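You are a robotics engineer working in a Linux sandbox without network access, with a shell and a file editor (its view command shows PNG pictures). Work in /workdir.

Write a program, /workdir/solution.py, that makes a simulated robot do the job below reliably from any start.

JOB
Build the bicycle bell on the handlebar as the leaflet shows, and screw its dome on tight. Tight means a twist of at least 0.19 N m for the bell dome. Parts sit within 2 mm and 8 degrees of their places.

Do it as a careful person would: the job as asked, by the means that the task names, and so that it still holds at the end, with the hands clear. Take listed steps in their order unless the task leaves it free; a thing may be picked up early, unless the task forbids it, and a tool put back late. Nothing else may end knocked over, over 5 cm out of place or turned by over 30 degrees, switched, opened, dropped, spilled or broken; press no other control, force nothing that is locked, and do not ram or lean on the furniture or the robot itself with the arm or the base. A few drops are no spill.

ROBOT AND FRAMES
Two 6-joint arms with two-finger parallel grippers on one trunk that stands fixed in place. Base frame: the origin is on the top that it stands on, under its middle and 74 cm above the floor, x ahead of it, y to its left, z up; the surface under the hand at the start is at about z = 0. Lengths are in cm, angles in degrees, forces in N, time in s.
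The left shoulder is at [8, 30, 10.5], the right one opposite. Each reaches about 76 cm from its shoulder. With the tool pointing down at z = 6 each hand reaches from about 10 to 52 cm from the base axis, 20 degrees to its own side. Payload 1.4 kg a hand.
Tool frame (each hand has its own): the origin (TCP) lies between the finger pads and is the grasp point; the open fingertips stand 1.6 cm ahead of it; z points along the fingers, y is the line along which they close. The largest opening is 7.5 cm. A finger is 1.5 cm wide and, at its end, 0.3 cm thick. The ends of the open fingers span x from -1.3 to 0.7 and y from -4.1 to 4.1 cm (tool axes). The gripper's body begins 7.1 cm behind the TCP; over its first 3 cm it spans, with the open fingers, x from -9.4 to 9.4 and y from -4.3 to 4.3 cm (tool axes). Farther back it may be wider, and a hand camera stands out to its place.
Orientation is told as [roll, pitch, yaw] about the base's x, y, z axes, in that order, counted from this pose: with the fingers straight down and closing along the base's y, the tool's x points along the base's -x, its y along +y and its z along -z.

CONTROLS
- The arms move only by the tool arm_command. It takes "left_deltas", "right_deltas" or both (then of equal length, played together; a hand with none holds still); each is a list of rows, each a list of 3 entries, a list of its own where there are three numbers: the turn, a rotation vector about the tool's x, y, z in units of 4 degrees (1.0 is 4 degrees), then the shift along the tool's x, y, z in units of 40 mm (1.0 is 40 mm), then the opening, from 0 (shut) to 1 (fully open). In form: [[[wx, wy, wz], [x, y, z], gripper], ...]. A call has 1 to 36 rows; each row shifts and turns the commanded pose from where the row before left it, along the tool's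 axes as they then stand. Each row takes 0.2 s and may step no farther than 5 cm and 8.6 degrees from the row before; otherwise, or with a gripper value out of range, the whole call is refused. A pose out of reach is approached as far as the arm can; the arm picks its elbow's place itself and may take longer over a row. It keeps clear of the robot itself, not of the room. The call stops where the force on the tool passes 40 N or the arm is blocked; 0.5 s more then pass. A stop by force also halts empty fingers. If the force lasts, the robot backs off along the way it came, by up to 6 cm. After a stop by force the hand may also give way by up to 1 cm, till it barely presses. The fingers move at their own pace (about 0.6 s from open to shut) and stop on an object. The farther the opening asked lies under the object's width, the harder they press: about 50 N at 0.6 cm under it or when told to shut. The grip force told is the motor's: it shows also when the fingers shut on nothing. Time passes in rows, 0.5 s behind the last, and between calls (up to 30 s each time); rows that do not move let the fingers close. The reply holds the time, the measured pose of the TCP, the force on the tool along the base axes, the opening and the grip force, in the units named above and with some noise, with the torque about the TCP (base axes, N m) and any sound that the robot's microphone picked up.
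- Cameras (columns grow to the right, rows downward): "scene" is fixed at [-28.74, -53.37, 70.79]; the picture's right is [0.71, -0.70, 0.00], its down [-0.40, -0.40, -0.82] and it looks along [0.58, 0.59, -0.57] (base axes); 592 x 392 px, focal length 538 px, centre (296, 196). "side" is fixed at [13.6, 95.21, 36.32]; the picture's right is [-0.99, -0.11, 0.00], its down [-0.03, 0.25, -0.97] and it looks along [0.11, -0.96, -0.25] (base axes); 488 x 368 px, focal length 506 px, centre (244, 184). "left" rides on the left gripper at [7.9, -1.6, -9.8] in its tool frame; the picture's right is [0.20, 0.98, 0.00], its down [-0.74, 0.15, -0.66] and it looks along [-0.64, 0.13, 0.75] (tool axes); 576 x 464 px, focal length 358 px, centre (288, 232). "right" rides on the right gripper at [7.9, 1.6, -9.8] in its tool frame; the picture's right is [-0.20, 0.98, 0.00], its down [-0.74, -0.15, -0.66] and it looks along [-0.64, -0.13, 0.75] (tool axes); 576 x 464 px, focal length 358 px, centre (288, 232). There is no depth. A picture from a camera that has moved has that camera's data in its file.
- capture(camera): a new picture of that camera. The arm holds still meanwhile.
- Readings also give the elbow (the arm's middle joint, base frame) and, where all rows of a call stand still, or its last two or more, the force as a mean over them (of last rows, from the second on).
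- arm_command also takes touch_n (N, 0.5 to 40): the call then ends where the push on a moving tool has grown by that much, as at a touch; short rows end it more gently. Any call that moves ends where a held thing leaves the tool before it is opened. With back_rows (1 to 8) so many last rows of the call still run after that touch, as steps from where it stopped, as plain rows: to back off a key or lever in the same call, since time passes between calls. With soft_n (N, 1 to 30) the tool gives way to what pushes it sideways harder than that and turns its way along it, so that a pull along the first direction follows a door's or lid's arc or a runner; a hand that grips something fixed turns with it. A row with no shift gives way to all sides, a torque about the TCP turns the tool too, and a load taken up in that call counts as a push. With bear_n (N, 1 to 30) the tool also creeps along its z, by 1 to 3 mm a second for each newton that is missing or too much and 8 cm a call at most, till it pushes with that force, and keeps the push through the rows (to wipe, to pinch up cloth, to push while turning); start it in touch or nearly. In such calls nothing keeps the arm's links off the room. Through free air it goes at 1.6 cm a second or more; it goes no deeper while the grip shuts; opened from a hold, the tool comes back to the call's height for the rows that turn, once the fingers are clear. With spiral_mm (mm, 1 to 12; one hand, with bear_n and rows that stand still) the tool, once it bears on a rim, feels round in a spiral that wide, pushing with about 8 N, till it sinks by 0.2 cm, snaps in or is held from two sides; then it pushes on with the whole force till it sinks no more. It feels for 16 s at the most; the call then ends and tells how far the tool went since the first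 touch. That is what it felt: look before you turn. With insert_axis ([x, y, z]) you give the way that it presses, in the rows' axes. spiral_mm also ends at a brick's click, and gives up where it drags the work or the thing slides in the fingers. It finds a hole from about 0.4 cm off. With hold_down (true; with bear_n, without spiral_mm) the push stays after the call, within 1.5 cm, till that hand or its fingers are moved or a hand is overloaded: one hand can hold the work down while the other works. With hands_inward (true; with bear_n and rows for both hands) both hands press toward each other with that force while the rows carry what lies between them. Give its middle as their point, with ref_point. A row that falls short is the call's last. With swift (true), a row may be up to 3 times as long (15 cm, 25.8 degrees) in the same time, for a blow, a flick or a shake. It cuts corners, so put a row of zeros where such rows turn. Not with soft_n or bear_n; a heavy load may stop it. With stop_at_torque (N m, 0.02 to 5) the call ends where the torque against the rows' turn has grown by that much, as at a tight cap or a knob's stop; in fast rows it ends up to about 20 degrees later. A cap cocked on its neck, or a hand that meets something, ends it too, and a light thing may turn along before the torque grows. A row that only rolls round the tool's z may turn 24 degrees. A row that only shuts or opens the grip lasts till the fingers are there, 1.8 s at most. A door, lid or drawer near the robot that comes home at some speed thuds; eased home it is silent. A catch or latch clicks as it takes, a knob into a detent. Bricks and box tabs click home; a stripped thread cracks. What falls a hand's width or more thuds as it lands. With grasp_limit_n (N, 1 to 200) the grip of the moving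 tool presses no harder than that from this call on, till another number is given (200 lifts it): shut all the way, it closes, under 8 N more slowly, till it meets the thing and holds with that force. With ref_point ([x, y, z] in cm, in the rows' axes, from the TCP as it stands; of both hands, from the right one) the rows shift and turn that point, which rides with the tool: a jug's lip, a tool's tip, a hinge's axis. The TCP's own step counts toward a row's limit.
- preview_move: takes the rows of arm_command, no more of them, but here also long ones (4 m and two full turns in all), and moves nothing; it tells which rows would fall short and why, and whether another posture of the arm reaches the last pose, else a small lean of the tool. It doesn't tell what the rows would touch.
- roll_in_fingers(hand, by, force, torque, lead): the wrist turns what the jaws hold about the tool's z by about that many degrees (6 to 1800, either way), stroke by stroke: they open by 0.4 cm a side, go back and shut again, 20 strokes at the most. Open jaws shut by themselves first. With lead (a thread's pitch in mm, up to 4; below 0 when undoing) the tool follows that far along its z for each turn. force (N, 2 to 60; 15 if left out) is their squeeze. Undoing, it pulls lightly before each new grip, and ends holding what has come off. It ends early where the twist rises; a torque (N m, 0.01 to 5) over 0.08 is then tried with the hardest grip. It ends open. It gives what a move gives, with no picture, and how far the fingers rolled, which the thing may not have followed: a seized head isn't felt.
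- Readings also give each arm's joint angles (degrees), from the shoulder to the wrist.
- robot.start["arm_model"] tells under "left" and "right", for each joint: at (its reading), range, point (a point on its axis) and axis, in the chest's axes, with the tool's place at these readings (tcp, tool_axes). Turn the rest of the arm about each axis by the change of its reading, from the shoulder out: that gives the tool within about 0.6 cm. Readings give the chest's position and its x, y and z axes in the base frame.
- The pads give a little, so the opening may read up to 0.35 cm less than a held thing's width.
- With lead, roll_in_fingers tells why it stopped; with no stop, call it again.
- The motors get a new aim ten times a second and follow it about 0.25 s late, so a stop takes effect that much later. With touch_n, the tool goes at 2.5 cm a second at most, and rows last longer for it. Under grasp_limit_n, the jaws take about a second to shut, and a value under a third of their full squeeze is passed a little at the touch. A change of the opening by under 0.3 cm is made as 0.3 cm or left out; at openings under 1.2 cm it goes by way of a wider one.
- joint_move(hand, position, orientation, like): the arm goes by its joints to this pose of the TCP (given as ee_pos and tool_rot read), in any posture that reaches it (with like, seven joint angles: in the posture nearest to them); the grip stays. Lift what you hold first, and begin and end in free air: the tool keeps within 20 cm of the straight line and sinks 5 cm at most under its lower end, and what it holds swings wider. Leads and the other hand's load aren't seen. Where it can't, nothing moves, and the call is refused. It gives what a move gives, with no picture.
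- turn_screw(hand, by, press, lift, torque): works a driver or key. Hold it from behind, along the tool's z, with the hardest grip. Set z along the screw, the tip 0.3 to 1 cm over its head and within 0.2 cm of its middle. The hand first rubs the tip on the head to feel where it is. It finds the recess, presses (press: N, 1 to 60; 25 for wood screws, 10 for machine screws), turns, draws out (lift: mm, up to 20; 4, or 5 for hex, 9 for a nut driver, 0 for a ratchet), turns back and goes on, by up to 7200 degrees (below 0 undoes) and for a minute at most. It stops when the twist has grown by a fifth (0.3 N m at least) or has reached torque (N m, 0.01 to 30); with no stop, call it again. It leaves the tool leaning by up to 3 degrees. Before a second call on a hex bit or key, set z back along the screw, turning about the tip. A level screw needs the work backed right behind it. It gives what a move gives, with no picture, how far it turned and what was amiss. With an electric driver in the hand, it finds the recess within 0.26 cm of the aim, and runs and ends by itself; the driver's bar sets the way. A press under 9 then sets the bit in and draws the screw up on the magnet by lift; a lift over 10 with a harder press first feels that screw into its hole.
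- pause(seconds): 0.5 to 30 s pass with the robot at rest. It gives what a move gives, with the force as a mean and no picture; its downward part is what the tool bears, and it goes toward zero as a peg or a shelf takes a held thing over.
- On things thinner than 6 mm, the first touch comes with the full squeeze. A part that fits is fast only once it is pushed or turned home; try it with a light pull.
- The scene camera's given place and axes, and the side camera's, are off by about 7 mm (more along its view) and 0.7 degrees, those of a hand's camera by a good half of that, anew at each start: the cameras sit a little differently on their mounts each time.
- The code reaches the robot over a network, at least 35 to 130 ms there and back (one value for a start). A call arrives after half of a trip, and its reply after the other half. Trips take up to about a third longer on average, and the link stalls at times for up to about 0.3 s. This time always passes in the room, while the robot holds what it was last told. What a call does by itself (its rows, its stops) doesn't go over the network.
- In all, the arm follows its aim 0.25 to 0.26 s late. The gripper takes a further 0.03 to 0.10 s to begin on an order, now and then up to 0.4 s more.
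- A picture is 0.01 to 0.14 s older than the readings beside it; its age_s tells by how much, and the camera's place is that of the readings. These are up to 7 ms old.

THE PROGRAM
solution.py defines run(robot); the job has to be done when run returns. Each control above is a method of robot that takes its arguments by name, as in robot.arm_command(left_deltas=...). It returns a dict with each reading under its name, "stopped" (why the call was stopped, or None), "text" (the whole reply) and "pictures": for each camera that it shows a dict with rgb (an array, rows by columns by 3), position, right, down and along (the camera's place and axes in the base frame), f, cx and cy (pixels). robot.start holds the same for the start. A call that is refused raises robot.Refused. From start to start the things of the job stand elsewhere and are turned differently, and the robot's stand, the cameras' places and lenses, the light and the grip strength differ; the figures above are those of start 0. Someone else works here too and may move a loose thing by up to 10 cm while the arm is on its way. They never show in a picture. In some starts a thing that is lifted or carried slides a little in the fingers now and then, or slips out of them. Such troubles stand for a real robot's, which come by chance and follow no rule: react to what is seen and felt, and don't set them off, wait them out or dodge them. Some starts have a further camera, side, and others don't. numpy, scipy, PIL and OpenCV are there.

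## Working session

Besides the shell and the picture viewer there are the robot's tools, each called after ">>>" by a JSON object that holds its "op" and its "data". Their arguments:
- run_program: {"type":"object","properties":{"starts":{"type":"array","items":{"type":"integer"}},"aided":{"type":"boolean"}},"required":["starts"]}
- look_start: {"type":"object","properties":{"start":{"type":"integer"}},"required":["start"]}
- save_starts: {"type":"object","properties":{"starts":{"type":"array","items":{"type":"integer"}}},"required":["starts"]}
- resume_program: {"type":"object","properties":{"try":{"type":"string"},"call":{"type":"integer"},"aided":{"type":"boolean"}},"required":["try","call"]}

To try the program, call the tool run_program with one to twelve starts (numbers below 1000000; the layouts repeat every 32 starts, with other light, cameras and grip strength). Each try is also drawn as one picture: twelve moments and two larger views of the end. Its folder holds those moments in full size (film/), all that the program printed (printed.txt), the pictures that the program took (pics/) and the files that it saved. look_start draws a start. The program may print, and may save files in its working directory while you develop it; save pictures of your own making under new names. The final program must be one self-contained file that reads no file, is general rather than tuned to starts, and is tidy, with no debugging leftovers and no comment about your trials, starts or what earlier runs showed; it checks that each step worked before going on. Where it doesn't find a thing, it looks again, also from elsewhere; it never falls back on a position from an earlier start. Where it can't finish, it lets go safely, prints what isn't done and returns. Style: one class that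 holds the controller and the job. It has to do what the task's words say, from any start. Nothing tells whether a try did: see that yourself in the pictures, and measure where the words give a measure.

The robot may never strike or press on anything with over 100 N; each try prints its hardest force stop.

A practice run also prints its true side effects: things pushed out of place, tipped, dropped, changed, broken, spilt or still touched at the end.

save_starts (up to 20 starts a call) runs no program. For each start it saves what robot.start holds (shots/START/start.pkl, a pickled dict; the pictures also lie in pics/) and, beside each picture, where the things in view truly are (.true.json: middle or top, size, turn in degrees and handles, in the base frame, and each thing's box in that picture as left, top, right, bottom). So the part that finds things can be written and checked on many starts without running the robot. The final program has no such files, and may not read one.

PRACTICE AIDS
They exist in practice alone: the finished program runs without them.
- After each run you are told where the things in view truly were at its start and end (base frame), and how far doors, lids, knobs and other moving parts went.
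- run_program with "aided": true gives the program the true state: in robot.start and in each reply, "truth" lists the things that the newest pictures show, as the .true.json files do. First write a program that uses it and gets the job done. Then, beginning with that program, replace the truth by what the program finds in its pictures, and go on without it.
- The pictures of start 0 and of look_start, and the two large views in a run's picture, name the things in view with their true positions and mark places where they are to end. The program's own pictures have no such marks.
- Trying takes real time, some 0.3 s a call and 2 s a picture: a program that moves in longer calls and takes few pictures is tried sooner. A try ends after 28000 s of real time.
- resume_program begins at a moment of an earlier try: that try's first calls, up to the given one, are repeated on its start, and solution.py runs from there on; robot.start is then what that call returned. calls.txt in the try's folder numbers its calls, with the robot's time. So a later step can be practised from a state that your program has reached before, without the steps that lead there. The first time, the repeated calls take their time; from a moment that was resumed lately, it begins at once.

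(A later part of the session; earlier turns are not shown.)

```bash
cd /workdir/dev; sed -n 420,840p p5_job.py
```

```text
                               *[self.room(hand, way, width + slack, name, enough=1.2) for slack in slacks]], (0, 1))
                eyes = [carry(drawn(tools[k], back), arm.mount[:3, 3]) for back in (1, HOVER)]
                blind = sum(hidden(self.placed(name), eye, places[:, :3, 3] + Z * .7, .2) for eye in eyes)
                effort[k] = (2 / spare + (tilt[k] / 35) ** 2 + np.exp(np.minimum(-room / .1, 20))
                             + 4 * blind * (places[:, 2, 3] < 4))
        repeats = self.repeats(tools)
        return effort * (1 + repeats) + repeats ** 2 / 2

    def rate(self, name, poses, *slacks):
        """The same for both hands and the best of the like yaws, and the part's poses in that yaw."""
        poses = np.array(poses)
        effort = np.array([self.efforts(hand, name, poses, slacks) for hand in HANDS])
        return effort.min(2), poses[:, None] @ pose(np.multiply.outer(np.take(PARTS[name].alike, effort.argmin(2)), Z))

    def free_spots(self, name):
        """Free spots on the table: two that both hands reach, and one for each."""
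        spots = np.mgrid[10:44:1.5, -40:40:1.5, 0:1].reshape(3, -1).T
        columns = spots[:, None] + np.outer((.5, 2, 5), Z)
        free = np.minimum(clearance(columns, self.placed(name), 12), norm(spots, axis=1) - 8)
        strain = [np.maximum(np.abs(norm(spots - arm.foot, axis=1) - 32) - 7, 0) for arm in self.arms.values()]
        chosen = []
        for needed in ((1, 1), (1, 1), (1, 0), (0, 1)):
            ease = np.sqrt(free.clip(0)) - .15 * (needed @ np.array(strain)) - .005 * np.abs(spots[:, 1])
            chosen.append(spots[ease.argmax()])
            free = free * (norm(spots - chosen[-1], axis=1) > 4)
        return chosen

    def resting_place(self, hand):
        """A free spot for the held part, which lies upright there if the grasp allows."""
        arm, name = self.arms[hand], self.arms[hand].held.name
        spins = pose(np.outer(PARTS[name].alike, Z))
        lays = np.concatenate([lying(name, rest) @ spins for rest in LOOKS[name].rests])
        lay = lays[np.maximum(angle((lays @ inv(arm.held.T))[:, :3, 2], -Z), 38).argmin()]
        places = np.array([pose(Z * yaw, spot) @ lay for spot in self.free_spots(name) for yaw in range(0, 360, 15)])
        tools = places @ inv(arm.held.T)
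        spare = np.minimum(inverse(arm, tools)[1], inverse(arm, shifted(tools, Z * HOVER))[1])
        room = self.room(hand, tools, arm.held.width + RELEASE, enough=1)
        return places[(np.minimum(spare, 12) + 20 * room + np.repeat((4, 4, 0, 0), len(places) // 4)).argmax()]

    def plan(self, name):
        """The first leg of the easiest way to the seat.

        The part may be put down to be taken anew, or handed over in the air to be turned upright.
        Returns None if there is no way.
        """
        part = PARTS[name]
        stops = [self.places[name], self.places['bell'] @ part.seat]
        ratings = [self.rate(name, stops[:1], SLACK), self.rate(name, stops[1:], 0, RELEASE)]
        for detour in (False, True):
            if detour:
                stops += [pose(Z * yaw, spot) for spot in self.free_spots(name)
                          for yaw in range(0, LOOKS[name].yaws, 30)]
                ratings.append(self.rate(name, stops[2:], SLACK))
            effort, places = (np.concatenate(rated, 1) for rated in zip(*ratings))
            effort[:, 1, ~part.grasps.seats] = np.inf
            to_go = np.where(np.arange(len(stops)) == 1, 0, np.inf)
            for _ in range(3 * detour):
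                to_go = np.minimum(to_go, 1 + (effort + (effort + to_go[:, None]).min(1, keepdims=True)).min((0, 2)))
            total = effort[:, :1] + effort + to_go[:, None]
            total[:, 0] = np.inf
            if total.min() < 2.5:
                break
        for h, g in zip(*np.unravel_index(effort[:, 0].argsort(axis=None)[:40], effort[:, 0].shape)):
            if effort[h, 0, g] + 5 < total.min():
                handing = takeovers(name, part.grasps.tools[g], part.grasps.widths[g])[2]
                total[h, 0, g] = effort[h, 0, g] + 5 + 2 * np.sort(handing)[:5].mean() ** 2
        if total.min() > 40:
            self.say('no plan', total.min(), effort[:, 0].min())  # dbg
            return None
        h, stop, g = np.unravel_index(total.argmin(), total.shape)
        self.say('plan', name, HANDS[h], 'stop', stop, 'total', total.min(), 'efforts', effort[h, 0, g], effort[h, stop, g], 'pick', twist(places[h, 0, g] @ part.grasps.tools[g] @ inv(DOWN)), 'put', twist(places[h, stop, g] @ part.grasps.tools[g] @ inv(DOWN)), 'w', part.grasps.widths[g])  # dbg
        return NS(hand=HANDS[h], width=part.grasps.widths[g], grasp=part.grasps.tools[g], goal=places[h, stop, g],
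                  taking=inv(stops[0]) @ places[h, 0, g] @ part.grasps.tools[g], effort=effort[h, 0, g],
                  hands_over=stop == 0, seats=stop == 1)

    def pinches(self, name):
        """Yields rough grasps that can draw a part into the open: the effort, hand, opening, pose and shift."""
        points = carry(self.places[name], SHAPES[name].points[::10])
        middle = np.r_[(points.min(0) + points.max(0))[:2] / 2, points[:, 2].min()]
        leans = pose(np.outer(np.linspace(-38, 38, 9), Y)) @ backed(DOWN, TIP)
        leans = shifted(leans, Z * (.1 - carry(leans, hull_points(0))[..., 2:].min(1)))
        leans = np.concatenate([shifted(leans, X * ahead) for ahead in np.arange(-3, 3.1, .5)])
        things = self.placed(name)
        for frame, hand, length in product(pose(np.outer(range(0, 360, 15), Z), middle), HANDS, (-7, -4, 4, 7)):
            arm, tools, shift = self.arms[hand], frame @ leans, frame[:3, 0] * length
            x, y, z = np.moveaxis(carry(inv(tools), points), -1, 0)
            caught = ((z < TIP) & (x < .5) & (x > np.interp(z, *FINGER[:, :2].T))).mean(1)
            opening = min(2 * np.abs(y).max() + 1.5, WIDEST)
            if clearance(points + Z * .2 + np.outer(np.linspace(0, 1, 8), shift)[:, None], things).min() > 0:
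                ways = shifted(tools, np.outer((0, .5, 1), shift)[:, None] + Z * .3)
                ways = np.r_[ways, [drawn(ways[-1], back) for back in (RISE, HOVER)]]
                effort = np.where(caught > .04, .15 / (caught + 1e-3) + self.repeats(tools), np.inf)
                for step, width in ((0, 1), *product(range(len(ways)), [opening])):
                    k = effort < 60
                    effort[k] += np.exp(np.minimum(-self.room(hand, ways[step, k], width, name, enough=1) / .1, 20))
                k = effort < 60
                if k.any():
                    effort[k] += 2 / inverse(arm, ways[:, k])[1].min(0).clip(.01) + (angle(tools[k, :3, 2], -Z) / 50) ** 2
                    cramped = 6 - clearance(middle + shift + np.outer((0, 5), Z), things, 6)
                    strain = np.abs(norm(middle + shift - arm.foot) - 28) / 20
                    yield effort.min() + cramped / 2 + strain, hand, opening, tools[effort.argmin()], shift

    def meeting_efforts(self, giver, places, grasps):
        """How awkward it is to hand the held part over in these poses, to these grasps."""
        tools = {giver: places @ inv(self.arms[giver].held.T), partner(giver): places @ grasps}
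        from_bell = norm(places[:, :2, 3] - self.places['bell'][:2, 3], axis=1)
        effort = places[:, 2, 3] / 8 + 2 * ramp(from_bell, 9, 3)
        for hand, T in tools.items():
            effort[(T[:, 2, 2] > .2) | (angle(T[:, :3, 2], places[:, :3, 3] - self.arms[hand].foot) > 110)] = np.inf
        for (hand, T), back in product(tools.items(), (0, APART)):
            free = effort < 1e4
            effort[free] += np.exp((6 - inverse(self.arms[hand], backed(T[free], back))[1]) / 6)
        for (hand, T), back in product(tools.items(), (0, APART)):
            free = effort < 1e4
            room = hand_room(backed(T[free], back), 4, [(self.fixtures, np.eye(4)), *self.placed()])
            effort[free] += np.exp(np.minimum((1.5 - room) / .5, 20))
        return effort

    def meeting(self, giver):
        """Where the other hand can take the held part over: its pose in the air, the grasp and the width."""
        held, dice = self.arms[giver].held, np.random.default_rng(0)
        grasps, widths, handing = takeovers(held.name, inv(held.T), held.width)
        giving, points = [(finger_shape(held.width), inv(held.T))], SHAPES[held.name].points[::20]
        handing += [3 * hidden(giving, eye[:3, 3], points, 0).mean() for eye in grasps @ self.arms[partner(giver)].mount]
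        k = dice.choice(np.flatnonzero(handing < handing.min() + .7), 20000)
        places = pose(Rotation.from_quat(dice.normal(size=(len(k), 4))).as_rotvec(degrees=True),
                      dice.uniform((14, -20, 5), (42, 20, 24), (len(k), 3)))
        for spread in (3, 2, 1, 0):
            effort = handing[k] + self.meeting_efforts(giver, places, grasps[k])
            best = np.repeat(effort.argsort()[:20], 40)
            k, places = k[best], nudged(places[best], spread * dice.normal(0, (5, 5, 5, 1, 1, 1), (len(best), 6)))
        self.say('meeting', effort.min(), handing[k[0]], places[0, :3, 3], *[(T[:3, 2].round(1), T[:3, 0].round(1)) for T in (places[0] @ inv(held.T), places[0] @ grasps[k[0]])], widths[k[0]])  # dbg
        if effort.min() > 100:
            raise Trouble(f'the {held.name} cannot be handed over')
        return places[0], grasps[k[0]], widths[k[0]]

    # -- handling

    def correct(self, pic, seen, known):
        """Takes the difference between where a thing is seen and where it is for the hand's error in this posture."""
        arm = self.arms[pic.hand]
        arm.drift = known @ inv(seen) @ arm.drift
        self.repose(pic)

    def anchor(self, name, pic, spread):
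        """Corrects the hand's place by the bell or the board, if the picture shows enough of it for so great a change."""
        held, known = self.arms[pic.hand].held, self.places[name]
        screens = self.placed('bell', 'board', 'leaflet') + ([(SHAPES[held.name], pic.tool @ held.T)] if held else [])
        found = locate(SHAPES[name], known, pic, spread, screens)
        self.say('anchor', name, found.match, found.share, gap(found.T, known))  # dbg
        enough = .06 if self.is_on_pin('dome') else .15
        if found.match > LOOKS[name].match * np.clip(norm((found.T - known)[:3, 3]), .35, 1) and found.share > enough:
            self.correct(pic, found.T, known)
            return True

    def view_near(self, hand, place):
        """Takes a picture, and corrects the hand's place by the board and the bell where they are near a place."""
        pic, spread = self.look(hand), [.05, .05, .7, .5, .5, .1]
        for name in ('board', 'bell'):
            known = self.places.get(name)
            if known is not None and clearance(place[None, :3, 3], [(SHAPES[name], known)], 6) < 6:
                if not self.anchor(name, pic, spread) and name == 'board':  # it may have been moved
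                    del self.places[name]
                    self.spot(name, pic)
                    self.places.setdefault(name, known)
        return pic

    def check_hold(self, pic):
        """Measures how the part sits in the fingers, and tells whether it is to be seen there.

        How deep it sits is known better by touch than by a picture.
        """
        held, axes = self.arms[pic.hand].held, pic.tool[:3, :3]
        body, before, screens = in_hand(SHAPES[held.name]), pic.tool @ held.T, self.placed('leaflet', 'board')
        is_dome, loose = held.name == 'dome', [3, 8, 5, .3, .04, .015]
        tight = [.1, .3, .1, .1, .03, .01] if is_dome else [.5, 1, 2, .1, .03, .01]
        found = measure(body, pic, before, tight, loose, screens, axes)
        if is_dome:  # it is held deep enough to slide down without falling
            slid = max((measure(body, pic, shifted(before, -Z * drop), tight, loose, screens, axes)
                        for drop in (.2, .4, .6, .8, 1)), key=lambda found: found.match)
            found = slid if slid.match > found.match + .12 * (self.width(pic.hand) > held.width - .1) else found
        self.say('hold', held.name, found.note[:2], gap(inv(pic.tool) @ found.T, held.T), self.robot.true(held.name, found.T, pic))  # dbg
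        if found.match < .6 * LOOKS[held.name].match:
            tip = carry(pic.tool, Z * TIP)
            starts = [pose(axis * turn, tip) @ shifted(before, -tip)
                      for axis in (axes[:, 1], before[:3, 2]) for turn in range(-48, 49, 12)]
            moved = max((fit(body, slide(body, T, pic, 20, screens)[1], pic, [3, 10, 10, .5, .05, .04], WIDE[2:],
                             screens, T, axes) for T in starts), key=lambda found: found.match)
            self.say('moved?', moved.match, gap(inv(pic.tool) @ moved.T, held.T))  # dbg
            found = moved if moved.match > found.match + .12 else found
        self.robot.show(pic, [(held.name, found.T), ('bell', self.places['bell'])], 'hold')  # dbg
        held.T = inv(pic.tool) @ found.T
        return found.match > .4 * LOOKS[held.name].match

    def drag(self, name, bearable):
        """Pinches a part anyhow and draws it along the table into the open; False if the effort isn't bearable.

        If a last look shows the part at another place than was thought, the hand only draws back.
        """
        effort, hand, opening, tool, shift = min(self.pinches(name), key=lambda way: way[0], default=[np.inf] * 5)
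        self.say('drag', name, effort, bearable, hand, opening, shift, twist(tool @ inv(DOWN)) if effort < 99 else '')  # dbg
        if effort > bearable:
            return False
        before, outside = self.places[name], shifted(tool, shift + Z * .3)
        way = [drawn(outside, HOVER), drawn(outside, RISE), outside, shifted(tool, unit(shift) * 3.5 + Z * .3)]
        self.tried.append(tool)
        self.arms[hand].opening = opening
        self.go(hand, way[0])
        self.view_near(hand, tool)
        self.follow(hand, through([self.tool(hand), *way[1:]], .7))
        self.spot(name, self.view_near(hand, tool))
        is_there = norm((self.places[name] - before)[:2, 3]) < .7
        if is_there:
            tool = shifted(tool, (self.places[name] - before)[:3, 3] * [1, 1, 0])
            self.move(hand, shifted(tool, Z * .3), .5)
            self.lower(hand, tool, .6)
            self.robot.capture(camera=hand)  # dbg
            self.grip(hand, 0, grasp_limit_n=7)
            self.say('dragging', self.width(hand), gap(tool, self.tool(hand)))  # dbg
            self.places[name] = shifted(self.places[name], shift)
            self.move(hand, shifted(self.tool(hand), shift + Z * .2), .5)
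            self.grip(hand, opening)
        self.follow(hand, through([self.tool(hand), *way[2::-1]], .7))
        if is_there:
            self.find_again(name)
        return True

    def close_in(self, name):
        """Brings an open hand over a part, following it if it isn't where it was. Returns the leg of its way."""
        for looks in range(6):
            leg, before = self.plan(name), self.places[name]
            effort = leg.effort * (not self.over_bell(before)) if leg else 120
            if effort > 4 and not looks:
                self.find_again(name)
                continue
            if effort > 4 and self.drag(name, effort / 2):
                continue
            if not leg:
                raise Trouble(f'the {name} lies out of reach')
            self.tried.append(before @ leg.taking)
            self.arms[leg.hand].opening = opening = min(leg.width + SLACK, WIDEST)
            self.go(leg.hand, drawn(before @ leg.taking, HOVER))
            pic = self.view_near(leg.hand, before)
            found = measure(SHAPES[name], pic, before, [1, 1, 10, 1, 1, .1], [8, 8, 10, 1, 1, .4],
                            self.placed(name, 'board'))
            self.say('hover', name, found.note, found.share, gap(found.T, before))  # dbg
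            self.robot.show(pic, [(name, found.T)], 'hover')  # dbg
            others = [rest for rest in LOOKS[name].rests if angle(lying(name, rest)[2, :3], found.T[2, :3]) > 20]
            if self.spot(name, pic, others if found.match > .8 * LOOKS[name].match else None, merit(found) + .03):
                continue
            if found.match < .6 * LOOKS[name].match:
                raise Trouble(f'the {name} is no longer where it was')
            self.places[name] = place = self.grounded(name, found.T)
            self.correct(pic, pose(shift=found.T[:3, 3]), pose(shift=place[:3, 3]))
            room, planned = self.room(leg.hand, np.array([place, before]) @ leg.taking, opening, name)
            miss = gap(place, before)
            if norm(miss[:3]) < 10 and norm(miss[3:]) < 1.5 and room > min(planned, 0) - .1:
                return leg
        raise Trouble(f'the {name} could not be measured')

    def feel_height(self, hand, tool):
        """Learns the hand's true height by touching the nearest flat and free spot with the open fingertips.

        A large error is believed only when a touch at another spot bears it out.
        """
        arm, width, errors = self.arms[hand], self.width(hand), []
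        lowest, hover = min(carry(tool, hull_points(width)), key=lambda point: point[2]), drawn(tool, HOVER)
        asides = np.mgrid[-5:5.1:.5, -5:5.1:.5, 0:1].reshape(3, -1).T
        shifts = np.concatenate([asides + Z * (level - lowest[2]) for level in (0, BOARD_TOP)])
        ground = [(self.fixtures, np.eye(4)), *self.placed('bell', 'leaflet', *PARTS)]
        shifts = shifts[(clearance((lowest + shifts - Z * .5)[:, None], ground) < -.45) & (shifts[:, 2] > -2.5)
                        & (inverse(arm, shifted(hover, shifts * [1, 1, 0]))[1] > 2)
                        & (self.room(hand, shifted(tool, shifts + Z * .5), width, enough=1.2) > .2)]
        while len(shifts) and len(errors) < 3:
            shift = min(shifts, key=norm)
            way = [hover, *shifted(np.array([hover, drawn(tool, CLOSE)]), shift * [1, 1, 0]),
                   drawn(shifted(tool, shift), RISE)]
            is_free = self.room(hand, through(way, .5), width, enough=1.2).min() > .2
            shifts = shifts[norm(shifts - shift, axis=1) > 2.5 * is_free]
            if is_free:
                self.follow(hand, through(way[:3], .7))
                self.settle(hand, way[2], .12, 3)
                self.move(hand, way[3], .4)
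                error = -self.lower(hand, shifted(tool, shift), .9)
                self.say('touch', shift, error, 'drift', twist(arm.drift))  # dbg
                is_right = abs(error) < .4 or abs(error) < .8 and any(abs(error - other) < .15 for other in errors)
                arm.drift = shifted(arm.drift, Z * error * is_right)
                if norm(shift[:2]) or not is_right:
                    self.follow(hand, through([self.tool(hand), *way[::-1]], .8))
                if is_right:
                    return
                errors.append(error)
        self.say('no touch')  # dbg

    def pinch(self, hand, width):
        """Shuts the fingers, and tells whether they have met something of this width."""
        self.grip(hand, max(width - .9, 0), grasp_limit_n=200)
        self.say('grip', self.width(hand), self.reading[hand + '_finger_force'])  # dbg
        return abs(self.width(hand) + .15 - width) < .3

    def take(self, name, leg):
        """Comes down round a part and shuts the fingers on it."""
        hand, tool = leg.hand, self.places[name] @ leg.taking
        self.move(hand, shifted(tool, Z * .6))
        if norm(gap(tool, self.tool(hand))[3:5]) > .6:
            raise Trouble(f'the hand does not get to the {name}')
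        if self.lower(hand, tool) > (.55 if self.over_bell(tool) and not self.is_on_pin(name) else .3):
            raise Trouble(f'a finger has come down on something by the {name}')
        if not self.pinch(hand, leg.width):
            raise Trouble(f'the fingers missed the {name}')
        off = twist(inv(self.tool(hand)) @ tool) * [0, 1, 0, 1, 0, 1]
        self.say('off', off)  # dbg
        self.arms[hand].held = NS(name=name, width=self.width(hand), T=pose(off[:3], off[3:]) @ inv(leg.grasp))
        del self.places[name]

    def pick(self, name):
        """Takes a part up, and returns the leg of its way that the grasp is meant for."""
        leg = self.close_in(name)
        hand, before = leg.hand, self.places[name]
        self.feel_height(hand, before @ leg.taking)
        self.move(hand, drawn(before @ leg.taking, CLOSE), .5)
        pic = self.look(hand)
        found = measure(in_hand(SHAPES[name]), pic, before, [.5, .5, 5, .5, .5, .01], [8, 8, 5, .5, .5, .02],
                        self.placed(name, 'board'))
        self.say('close', name, found.note[:2], found.share, gap(found.T, before))  # dbg
        self.robot.show(pic, [(name, found.T)], 'close'); self.say('true', self.robot.true(name, found.T, pic))  # dbg
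        if found.match < .7 * LOOKS[name].match:
            raise Trouble(f'the {name} is not between the fingers')
        self.places[name] = found.T
        self.take(name, leg)
        self.draw_back(hand)
        return leg

    def over_bell(self, T):
        return norm((T - self.places['bell'])[:2, 3]) < 5 and T[2, 3] > TABLE_TO_FLOOR - 1

    def find_again(self, name):
        """Looks for a part anew, first where it was last known to be. At worst, the best glimpse is followed up."""
        bell, self.glimpses = self.places['bell'], []
        self.last_known[name] = self.places.pop(name, self.last_known[name])
        if not self.over_bell(self.last_known[name]):
            self.find([name], .02 + self.near(self.last_known[name], 7))
        if name not in self.places:
            self.places[name] = bell @ PARTS[name].seat
            try:
                is_found = any(self.inspect(name, pic) or self.spot(name, pic) or self.spot_astray(name, pic)
                               for pic in self.views_of(name))
            except Trouble:
                is_found = False
            if not is_found:
                del self.places[name]
                self.find([name], .02 + self.near(bell, 7))
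        if name not in self.places:
            if max(map(merit, self.glimpses), default=0) < .6 * LOOKS[name].match:
                raise Failure(f'the {name} is nowhere to be seen')
            self.places[name] = self.grounded(name, max(self.glimpses, key=merit).T)
            self.say('glimpse', name, max(map(merit, self.glimpses)), twist(self.places[name]))  # dbg

    def let_go(self, hand):
        """Opens the fingers as far as there is room for, so that they don't drag the part along, and draws back."""
        arm, tool = self.arms[hand], self.tool(hand)
        openings = self.width(hand) + .15 + np.linspace(RELEASE, 3 * RELEASE, 5)
        room = np.minimum.accumulate([self.room(hand, tool, opening, enough=1) for opening in openings])
        self.places[arm.held.name], arm.held = tool @ arm.held.T, None
        self.grip(hand, openings[room > np.clip(room[0], .08, .15) - .01].max(initial=openings[0]))
        self.say('release', arm.opening - openings[0], room)  # dbg
        self.draw_back(hand)

    def put_down(self, hand, place):
        """Lays the held part at this place on the table."""
        held = self.arms[hand].held
        goal = place @ inv(held.T)
        self.go(hand, shifted(goal, Z * HOVER))
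        self.check_hold(self.look(hand))
        if self.can_hold(hand, place):
            goal = place @ inv(held.T)
        goal = shifted(goal, -Z * carry(goal @ held.T, SHAPES[held.name].corners)[:, 2].min())
        self.move(hand, shifted(goal, Z * .8))
        self.lower(hand, goal, 1.)
        self.let_go(hand)
        self.places[held.name] = self.grounded(held.name, self.places[held.name])

    def view_partner(self, hand):
        """Corrects the hand's place by a picture of the other hand and of the part that it holds."""
        pic, other = self.look(hand), partner(hand)
        held, tool = self.arms[other].held, self.tool(other)
        body, fingers = in_hand(SHAPES[held.name]), finger_shape(self.width(other), inv(held.T))
        both, place = shape(body, fingers), tool @ held.T
        starts = [place, slide(both, place, pic, 36)[1], slide(body, place, pic, 36, [(fingers, place)])[1]]
        found = max((fit(both, T, pic, [1, 1, 1, .4, .4, .4], reaches, (), place)
                     for T in starts for reaches in (NARROW, WIDE)), key=lambda found: found.match)
        self.say('partner', found.match, found.share, gap(found.T, place))  # dbg
        if found.match > .25:
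            self.correct(pic, found.T, place)
        found = measure(body, pic, place, [1, 1, 1, .05, .05, .05], [3, 3, 3, .2, .2, .2], [(fingers, place)])
        self.say('offered', found.note[:2], found.share, gap(found.T, place))  # dbg
        self.robot.show(pic, [(held.name, found.T), (fingers, place)], 'offered')  # dbg
        if found.match > .7 * LOOKS[held.name].match:
            self.correct(pic, found.T, place)

    def hand_over(self, giver):
        """Passes the held part to the other hand, which lays it down upright."""
        taker, held = partner(giver), self.arms[giver].held
        self.check_hold(self.look(giver))
        place, grasp, width = self.meeting(giver)
        self.go(giver, place @ inv(held.T))
        self.check_hold(self.look(giver))
        place = self.tool(giver) @ held.T
        self.arms[taker].opening = min(width + SLACK, WIDEST)
        self.travel(taker, backed(place @ grasp, APART))
        for back in (HOVER, 1.8):
            self.settle(taker, backed(place @ grasp, back), .1, 2)
            self.view_partner(taker)
        self.robot.snapshot(self)  # dbg
        for back in (0, -.3):
            self.settle(taker, backed(place @ grasp, back), .1, 3)
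            self.robot.capture(camera=taker)  # dbg
            if self.pinch(taker, width):
                break
            self.grip(taker, width + SLACK)
        else:
```

```bash
cd /workdir/dev; sed -n 840,1240p p5_job.py
```

```text
        else:
            raise Trouble(f'the other hand missed the {held.name}')
        taken = NS(name=held.name, width=self.width(taker), T=inv(self.tool(taker)) @ self.tool(giver) @ held.T)
        self.arms[taker].held, self.arms[giver].held = taken, None
        self.grip(giver, held.width + .15 + RELEASE)
        self.move(giver, backed(self.tool(giver), APART), .7)
        if not self.holds(taker):
            raise Trouble(f'the {held.name} fell as it was handed over')
        self.put_down(taker, self.resting_place(taker))

    def miss(self, hand, goal):
        """The step that takes the held part to a pose on the bell, in the bell's frame."""
        return gap(goal, inv(self.places['bell']) @ self.tool(hand) @ self.arms[hand].held.T)

    def view_bell(self, hand):
        """Corrects the hand's place by a picture of the bell, and the hold on a part with it."""
        pic, held = self.look(hand), self.arms[hand].held
        hides_depth = held and held.name == 'dome' and -self.miss(hand, np.eye(4))[5] < POST_TOP - .3
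        if not self.anchor('bell', pic, [.1, .1, .5, .3, .3, .005] if hides_depth else ADRIFT):
            raise Trouble('the base of the bell is not to be seen')
        if held and not self.check_hold(pic):
            raise Trouble(f'the {held.name} is not to be seen in the fingers')
        return pic

    def line_up(self, hand, seat, height, within):
        """Brings the held part over its seat by sight, its underside at this height over the bell's floor."""
        held, over = self.arms[hand].held, shifted(seat, Z * (height - seat[2, 3]))
        for _ in range(4):
            if not self.can_hold(hand, self.places['bell'] @ seat):
                raise Trouble(f'the {held.name} has turned too far in the fingers')
            self.settle(hand, self.places['bell'] @ over @ inv(held.T), within * .7)
            self.view_bell(hand)
            miss = self.miss(hand, over)
            self.say('line up', height, miss)  # dbg
            if norm(miss[3:5]) < within and norm(miss[:3]) < 2:
                return
        if norm(miss[3:5]) > within + .25 or norm(miss[:3]) > 5:
            raise Trouble(f'the {held.name} could not be lined up')

    def on_pin(self, hand, seat):
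        """Tells whether the held part has gone onto its pin.

        If it stands on the pin's top instead, its height there tells how far off its distance from the camera is.
        """
        pic, held = self.view_bell(hand), self.arms[hand].held
        miss, length = self.miss(hand, seat), PARTS[held.name].entry - seat[2, 3]
        sunk = length + miss[5]
        self.say('home?', miss)  # dbg
        if sunk > min(length / 2, .42):
            return miss[5] < .4 and norm(miss[3:5]) < .35
        ray = (pic.tool @ held.T - pic.T)[:3, 3]
        held.T = inv(pic.tool) @ shifted(pic.tool @ held.T, ray * np.clip(sunk, -.5, .5) / ray[2])
        return False

    def come_over(self, hand, seat):
        """Brings the held part down beside the post, till it is just over its pin."""
        held, bell = self.arms[hand].held, self.places['bell']
        wide = shifted(seat, .4 * unit(seat[:3, 3] * [1, 1, 0]))
        self.go(hand, bell @ shifted(wide, Z * HOVER) @ inv(held.T))
        self.line_up(hand, wide, POST_TOP + .6, .2)
        self.move(hand, bell @ shifted(wide, Z * (PARTS[held.name].entry + .6 - seat[2, 3])) @ inv(held.T), .5)

    def come_down(self, hand, seat):
        """Lines the held part up with its pin and lowers it till it bears. Returns its height over the seat."""
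        held = self.arms[hand].held
        self.line_up(hand, seat, PARTS[held.name].entry + .45, .07)
        self.robot.snapshot(self)  # dbg
        return self.lower(hand, self.places['bell'] @ seat @ inv(held.T), .5)

    def inspect(self, name, pic, *absent):
        """Measures how a part sits on its pin. Returns its turn and its height from the seat, or None if unseen."""
        part, screens = PARTS[name], self.placed(name, *absent)
        if name == 'dome' and any(self.inspect(under, pic, name) for under in ('bridge', 'striker')):
            return None
        seats = self.places['bell'] @ part.seat @ pose(np.outer(part.alike, Z))
        seat = seats[norm(gap(seats, self.places[name])[:, :3], axis=1).argmin()]
        yaws = range(-80, 81, 20) if name in TURNING else (0,)
        starts = [shifted(seat, Z * height) @ pose(Z * yaw)
                  for height in np.arange(0, part.entry - part.seat[2, 3], .4) for yaw in yaws]
        found = max((fit(in_hand(SHAPES[name]), T, pic, [2, 2, 10, .02, .02, .15], WIDE[1:], screens) for T in starts),
                    key=lambda found: found.match * min(found.share, .2))
        off = gap(found.T, seat)
        self.say('inspect', name, found.match, found.share, off)  # dbg
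        self.robot.show(pic, [(name, found.T), ('bell', self.places['bell'])], 'seated')  # dbg
        is_possible = norm(off[3:5]) < .2 and (name == 'dome' or off[5] > -.25) and (name in TURNING or abs(off[2]) < 4)
        if found.match > part.match and found.share > .15 and is_possible:
            self.places[name] = nudged(seat, off * [0, 0, name in TURNING, 0, 0, off[5] > .15])
            return NS(seat=seat, turn=off[2] * (name in TURNING), height=off[5])

    def views_of(self, name):
        """Yields pictures of a part on the bell: from where the hand is, then from the places that show it best."""
        pic, place, views = self.look(self.active), self.places[name], []
        if self.anchor('bell', pic, ADRIFT):
            yield pic
        for hand, arm in self.arms.items():
            tools = pose(np.outer(range(0, 360, 30), Z), place[:3, 3] * [1, 1, 0] + Z * 14) @ DOWN
            for tool in tools[(inverse(arm, tools)[1] > 3) & (self.room(hand, tools, WIDEST) > 1)]:
                arm.lens.T = tool @ arm.mount
                share = edges(SHAPES[name], place, arm.lens, [(OPEN_HAND, tool), *self.placed(name)]).share
                views.append(NS(hand=hand, tool=tool, share=share))
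        for _ in range(3):
            view = max(views, key=lambda view: view.share / (1 + self.repeats(view.tool)))
            self.tried.append(view.tool)
            self.arms[view.hand].opening = WIDEST
            self.go(view.hand, view.tool)
            yield self.view_bell(view.hand)

    def take_seated(self, name, hand, taking, width):
        """Takes hold of a part that is on its pin."""
        tool = self.places[name] @ taking
        self.tried.append(tool)
        self.doubt_parts()
        self.arms[hand].opening = width + NEAR
        self.go(hand, drawn(tool, HOVER))
        for distance in (HOVER, 1.5):
            self.settle(hand, drawn(tool, distance), .08)
            self.view_bell(hand)
        self.take(name, NS(hand=hand, taking=taking, grasp=taking, width=width))

    def grasp_seated(self, name, goal):
        """Takes hold of a part on its pin in such a way that it can be moved to the goal. Returns the hand."""
        part, here = PARTS[name], self.places[name]
        effort = np.array([self.efforts(hand, name, np.array([here, goal]), (0, NEAR)).max(0) for hand in HANDS])
        h, spin, g = np.unravel_index((effort + 1.5 * ~part.grasps.seats).argmin(), effort.shape)
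        self.say('grasp seated', name, HANDS[h], effort.min(), part.grasps.widths[g])  # dbg
        if effort.min() > 30:
            raise Trouble(f'there is no room to take hold of the {name}')
        self.take_seated(name, HANDS[h], pose(Z * part.alike[spin]) @ part.grasps.tools[g], part.grasps.widths[g])
        return HANDS[h]

    def reseat(self, name, seat, anew):
        """Turns a part that is on its pin to its place and lets it down, or else puts it on anew."""
        here = self.places[name]
        hand = self.grasp_seated(name, seat)
        if anew:
            self.move(hand, shifted(self.tool(hand), Z * HOVER), .7)
            return self.fit_on(hand, seat)
        held, level = self.arms[hand].held, shifted(seat, Z * (here - seat)[2, 3])
        try:
            self.follow(hand, between(here, level, 1., 3.) @ inv(held.T))
            self.lower(hand, seat @ inv(held.T))
        finally:
            self.let_go(hand)

    def set_right(self, name):
        """Makes sure that a part sits down on its seat and points the right way."""
        was_high, is_topmost = False, name == self.assembled()[-1]
        for _ in range(5):
            found = next(filter(None, (self.inspect(name, pic) for pic in self.views_of(name))), None)
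            if not found:
                raise Trouble(f'the {name} is not on its pin')
            is_high = found.height > .17 and is_topmost
            if abs(found.turn) < (3.5 if is_topmost else 4.5) and not is_high:
                return
            self.reseat(name, found.seat, is_high and was_high)
            was_high = is_high and not was_high
        raise Trouble(f'the {name} does not stay in its place')

    def fit_on(self, hand, place):
        """Puts the held part on its pin and leaves it there."""
        held, seat = self.arms[hand].held, inv(self.places['bell']) @ place
        self.doubt_parts()
        self.come_over(hand, seat)
        for aside in (0, 0, .1, -.1, 0, .17, -.17):  # along the tool's x, of which its camera tells least
            self.come_down(hand, shifted(seat, aside * (seat @ inv(held.T))[:3, 0] * [1, 1, 0]))
            if self.on_pin(hand, seat):
                return self.let_go(hand)
            rise = self.miss(hand, seat)[5] + PARTS[held.name].entry + .75 - seat[2, 3]
            self.move(hand, shifted(self.tool(hand), Z * rise), .5)
        raise Trouble(f'the {held.name} would not go on')

    # -- screwing

    def stroke(self, hand, from_above=False):
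        """The hand's poses on the dome, clockwise, over the longest arc that it can turn.

        If it is to come from above, the arc begins where the arm reaches high enough for that.
        """
        arm, dome = self.arms[hand], PARTS['dome']
        tools = self.places['bell'] @ pose(np.outer(range(360, -360, -7), Z)) @ dome.seat @ dome.grasps.tools[0]
        low, lifted, high = (inverse(arm, shifted(tools, Z * height))[1] for height in (0, LIFT, HOVER))
        free = (np.minimum(low, lifted) > 4) & (self.room(hand, tools, 2 * DOME_RADIUS + NEAR, *PARTS) > 0)
        k = max(np.split(np.arange(len(tools)), np.flatnonzero(~free)), key=len)[1:]
        return tools[k[from_above * np.r_[np.minimum(high[k], 4), -90].argmax():]]

    def round_post(self, hand, turns):
        """The tool's poses when it is turned clockwise about the post by these angles."""
        bell = self.places['bell']
        return bell @ pose(np.outer(turns, -Z)) @ inv(bell) @ self.tool(hand)

    def is_fast(self, hand):
        """Tries with a light pull whether the held part is fast."""
        low, pulled = self.tool(hand)[2, 3], 0
        for _ in range(14):
            self.move(hand, shifted(self.tool(hand), Z * .25))
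            if self.tool(hand)[2, 3] > low + .4:
                return False
            pulled += .25 * (self.reading[hand + '_force'][2] < 0)
            if self.reading[hand + '_force'][2] < -5:
                break
        self.say('fast', pulled, self.tool(hand)[2, 3] - low, self.reading[hand + '_force'][2])  # dbg
        self.move(hand, shifted(self.tool(hand), -Z * pulled))
        return True

    def start_thread(self, hand, stroke):
        """Turns the dome a little while pressing it on the post, and makes sure that the thread has taken."""
        self.stay(hand, 2, bear_n=7)
        self.follow(hand, self.round_post(hand, 7 * np.arange(1, min(len(stroke), 15))), bear_n=7, stop_at_torque=.3)
        self.say('start', self.miss(hand, PARTS['dome'].seat)[3:], self.reading[hand + '_force'], self.reading[hand + '_wrist_torque'])  # dbg
        if not self.is_fast(hand):
            raise Trouble('the thread of the dome has not taken')

    def grip_anew(self, hand, stroke):
        """Opens the fingers, turns back, and grips the dome again."""
        self.grip(hand, 2 * DOME_RADIUS + NEAR)
        back = shifted(stroke[self.along(hand, stroke)::-1], Z * LIFT)
        self.follow(hand, np.r_[between(self.tool(hand), back[0], .5), back])
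        self.settle(hand, stroke[0], .1, 3)
        self.say('regrip', gap(stroke[0], self.tool(hand)))  # dbg
        self.grip(hand, 0, grasp_limit_n=25)
        if abs(self.width(hand) + .15 - 2 * DOME_RADIUS) > .4:
            raise Trouble('the fingers missed the dome')

    def tighten(self, hand):
        """Turns on in small steps till the twist is well over what is asked."""
        twists = [0]
        while len(twists) < 30 and np.mean(twists[-2:]) < 2 * TIGHT:
            self.follow(hand, self.round_post(hand, [1.5] * 4))
            twists.append(self.reading[hand + '_wrist_torque'][2])
        self.say('twists', np.array(twists))  # dbg
        return np.mean(twists[-2:]) >= 2 * TIGHT

    def set_dome_on(self, hand):
        """Sets the held dome on the post, and starts its thread."""
        stroke = self.stroke(hand, True)
        if len(stroke) < 5:
            raise Trouble(f'the {hand} hand cannot turn the dome')
        seat = inv(self.places['bell']) @ stroke[0] @ inv(PARTS['dome'].grasps.tools[0])
        self.doubt_parts()
        self.come_over(hand, seat)
        if self.come_down(hand, seat) > .6:
            raise Trouble('the dome rests on something')
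        self.start_thread(hand, stroke)

    def retake_dome(self):
        """Takes hold of the dome on the post, and makes sure that its thread has taken. Returns the hand."""
        hand = max(HANDS, key=lambda hand: len(self.stroke(hand, True)))
        stroke = self.stroke(hand, True)
        self.take_seated('dome', hand, inv(self.places['dome']) @ stroke[0], 2 * DOME_RADIUS)
        self.start_thread(hand, stroke)
        return hand

    def screw_tight(self, hand):
        """Screws the started dome down, stroke by stroke, and leaves it."""
        self.arms[hand].held, self.places['dome'] = None, self.places['bell'] @ PARTS['dome'].seat
        self.robot.snapshot(self)  # dbg
        stroke = self.stroke(hand)
        turned = 7 * self.along(hand, stroke)
        while turned < 6 * 360:
            self.grip_anew(hand, stroke)
            stopped = self.follow(hand, stroke[1:], stop_at_torque=.18)
            turned += 7 * max(self.along(hand, stroke), 4)
            self.say('stroke', turned, self.reading[hand + '_force'], self.reading[hand + '_wrist_torque'])  # dbg
            if stopped:
                self.grip_anew(hand, stroke)
                if self.tighten(hand):
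                    self.checked = set(PARTS) - {'lever'}
                    self.grip(hand, 2 * DOME_RADIUS + NEAR)
                    return self.draw_back(hand)
        raise Trouble('the dome does not get tight')

    # -- the job

    def is_on_pin(self, name):
        if name not in self.places:
            return False
        off = gap(self.places[name], self.places['bell'] @ PARTS[name].seat)
        return norm(off[3:5]) < .2 and abs(off[5]) < PARTS[name].entry and self.places[name][2, 2] > .95

    def assembled(self):
        """The parts that are on their pins, up to the first one that isn't."""
        return list(takewhile(self.is_on_pin, PARTS))

    def doubt_parts(self):
        """Has the parts on the bell checked again, as far as a tight dome doesn't shut them in."""
        self.checked -= {'lever'} if 'dome' in self.checked else set(PARTS)

    def check(self, name):
        if name != 'dome':
            self.set_right(name)
            self.checked |= {name, 'gear'} if name == 'bridge' else {name}  # the bridge keeps the gear on its pin
        else:
            self.screw_tight(self.retake_dome())

    def take_off(self, name):
        """Lays a part on the table that lies astray on the bell, or is in the way of an earlier one."""
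        if 'dome' in self.checked:
            raise Failure('the lever is not to be seen in its place under the dome')
        self.doubt_parts()
        if self.is_on_pin(name):
            hand = self.grasp_seated(name, self.places[name])
            self.move(hand, shifted(self.tool(hand), Z * HOVER), .7)
        else:
            hand = self.pick(name).hand
        self.put_down(hand, self.resting_place(hand))

    def advance(self, name):
        """Takes a part one leg nearer to its seat."""
        leg = self.pick(name)
        if leg.hands_over:
            self.hand_over(leg.hand)
        elif not leg.seats:
            self.put_down(leg.hand, leg.goal)
        elif name != 'dome':
            self.fit_on(leg.hand, leg.goal)
        else:
            self.set_dome_on(leg.hand)
            self.screw_tight(leg.hand)

    def proceed(self):
        """Does what is due next, and tells whether the job is done."""
        self.robot.snapshot(self)  # dbg
        for name in PARTS:
            if name not in self.places:
                self.find_again(name)
        on = self.assembled()
        missing = list(PARTS)[len(on):]
        due = ([(self.take_off, name) for name in missing[::-1] if self.over_bell(self.places[name])]
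               + [(self.check, name) for name in on[::-1] if name not in self.checked]
               + [(self.advance, name) for name in missing])
        for step, name in due[:1]:
            self.say('==', step.__name__, name)  # dbg
            try:
                step(name)
            except Trouble:
                self.last_known[name] = self.places.pop(name, self.tool(self.active))
                self.doubt_parts()
                raise
        return not due

    def free_hands(self):
        """Draws the hands out of the work, and lays down what one of them still holds."""
        for hand, arm in sorted(self.arms.items(), key=lambda item: bool(item[1].held)):
            is_stuck = self.reading[hand + '_force'][2] < -12
            if is_stuck or not self.holds(hand):
                arm.held = None
            if not arm.parked:
                if not arm.held:
                    self.grip(hand, self.width(hand) + .15 + RELEASE)
                if self.arms[partner(hand)].held:
                    self.move(hand, backed(self.tool(hand), HOVER), .7)
                elif self.tool(hand)[2, 3] < 12:
                    self.draw_back(hand)
            if arm.held:
                self.put_down(hand, self.resting_place(hand))

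    def persist(self, step, tries):
        """Repeats a step till it tells that it is through. A trouble costs three tries, and the hands are freed."""
        trouble = None
        while tries > 0:
            try:
                if trouble:
                    self.free_hands()
                if step():
                    return
                trouble, tries = None, tries - 1
            except Trouble as caught:
                self.say('TROUBLE', caught)  # dbg
                trouble, tries = caught, tries - 3
        raise Failure(trouble or 'the parts do not stay in their places')

    def withdraw(self):
        self.free_hands()
        for hand in sorted(HANDS, key=lambda hand: hand != self.active):
            self.park(hand)
        return True

    def build(self):
        try:
            if not self.places:  # dbg
                for hand in HANDS:  # dedent
                    self.move(hand, shifted(self.tool(hand), [-10, 0, 3]), 3)  # dedent
                self.persist(self.survey, 9)  # dedent
            self.persist(self.proceed, 100)
        except (Failure, Trouble) as failure:
            undone = [f'{"check" if name in self.assembled() else "fit"} the {name}'
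                      for name in PARTS if name not in self.checked]
            print(f'Stopped: {failure}. Still to do: {", ".join(undone)}.')
        try:
            self.persist(self.withdraw, 9)
        except Failure as failure:
            print(f'The hands are not clear: {failure}.')


def run(robot):
    robot = __import__('logged').Logged(robot, globals())  # dbg
    try:  # dbg
        BellBuilder(robot).build()  # dedent
    finally: robot.save()  # dbg
```

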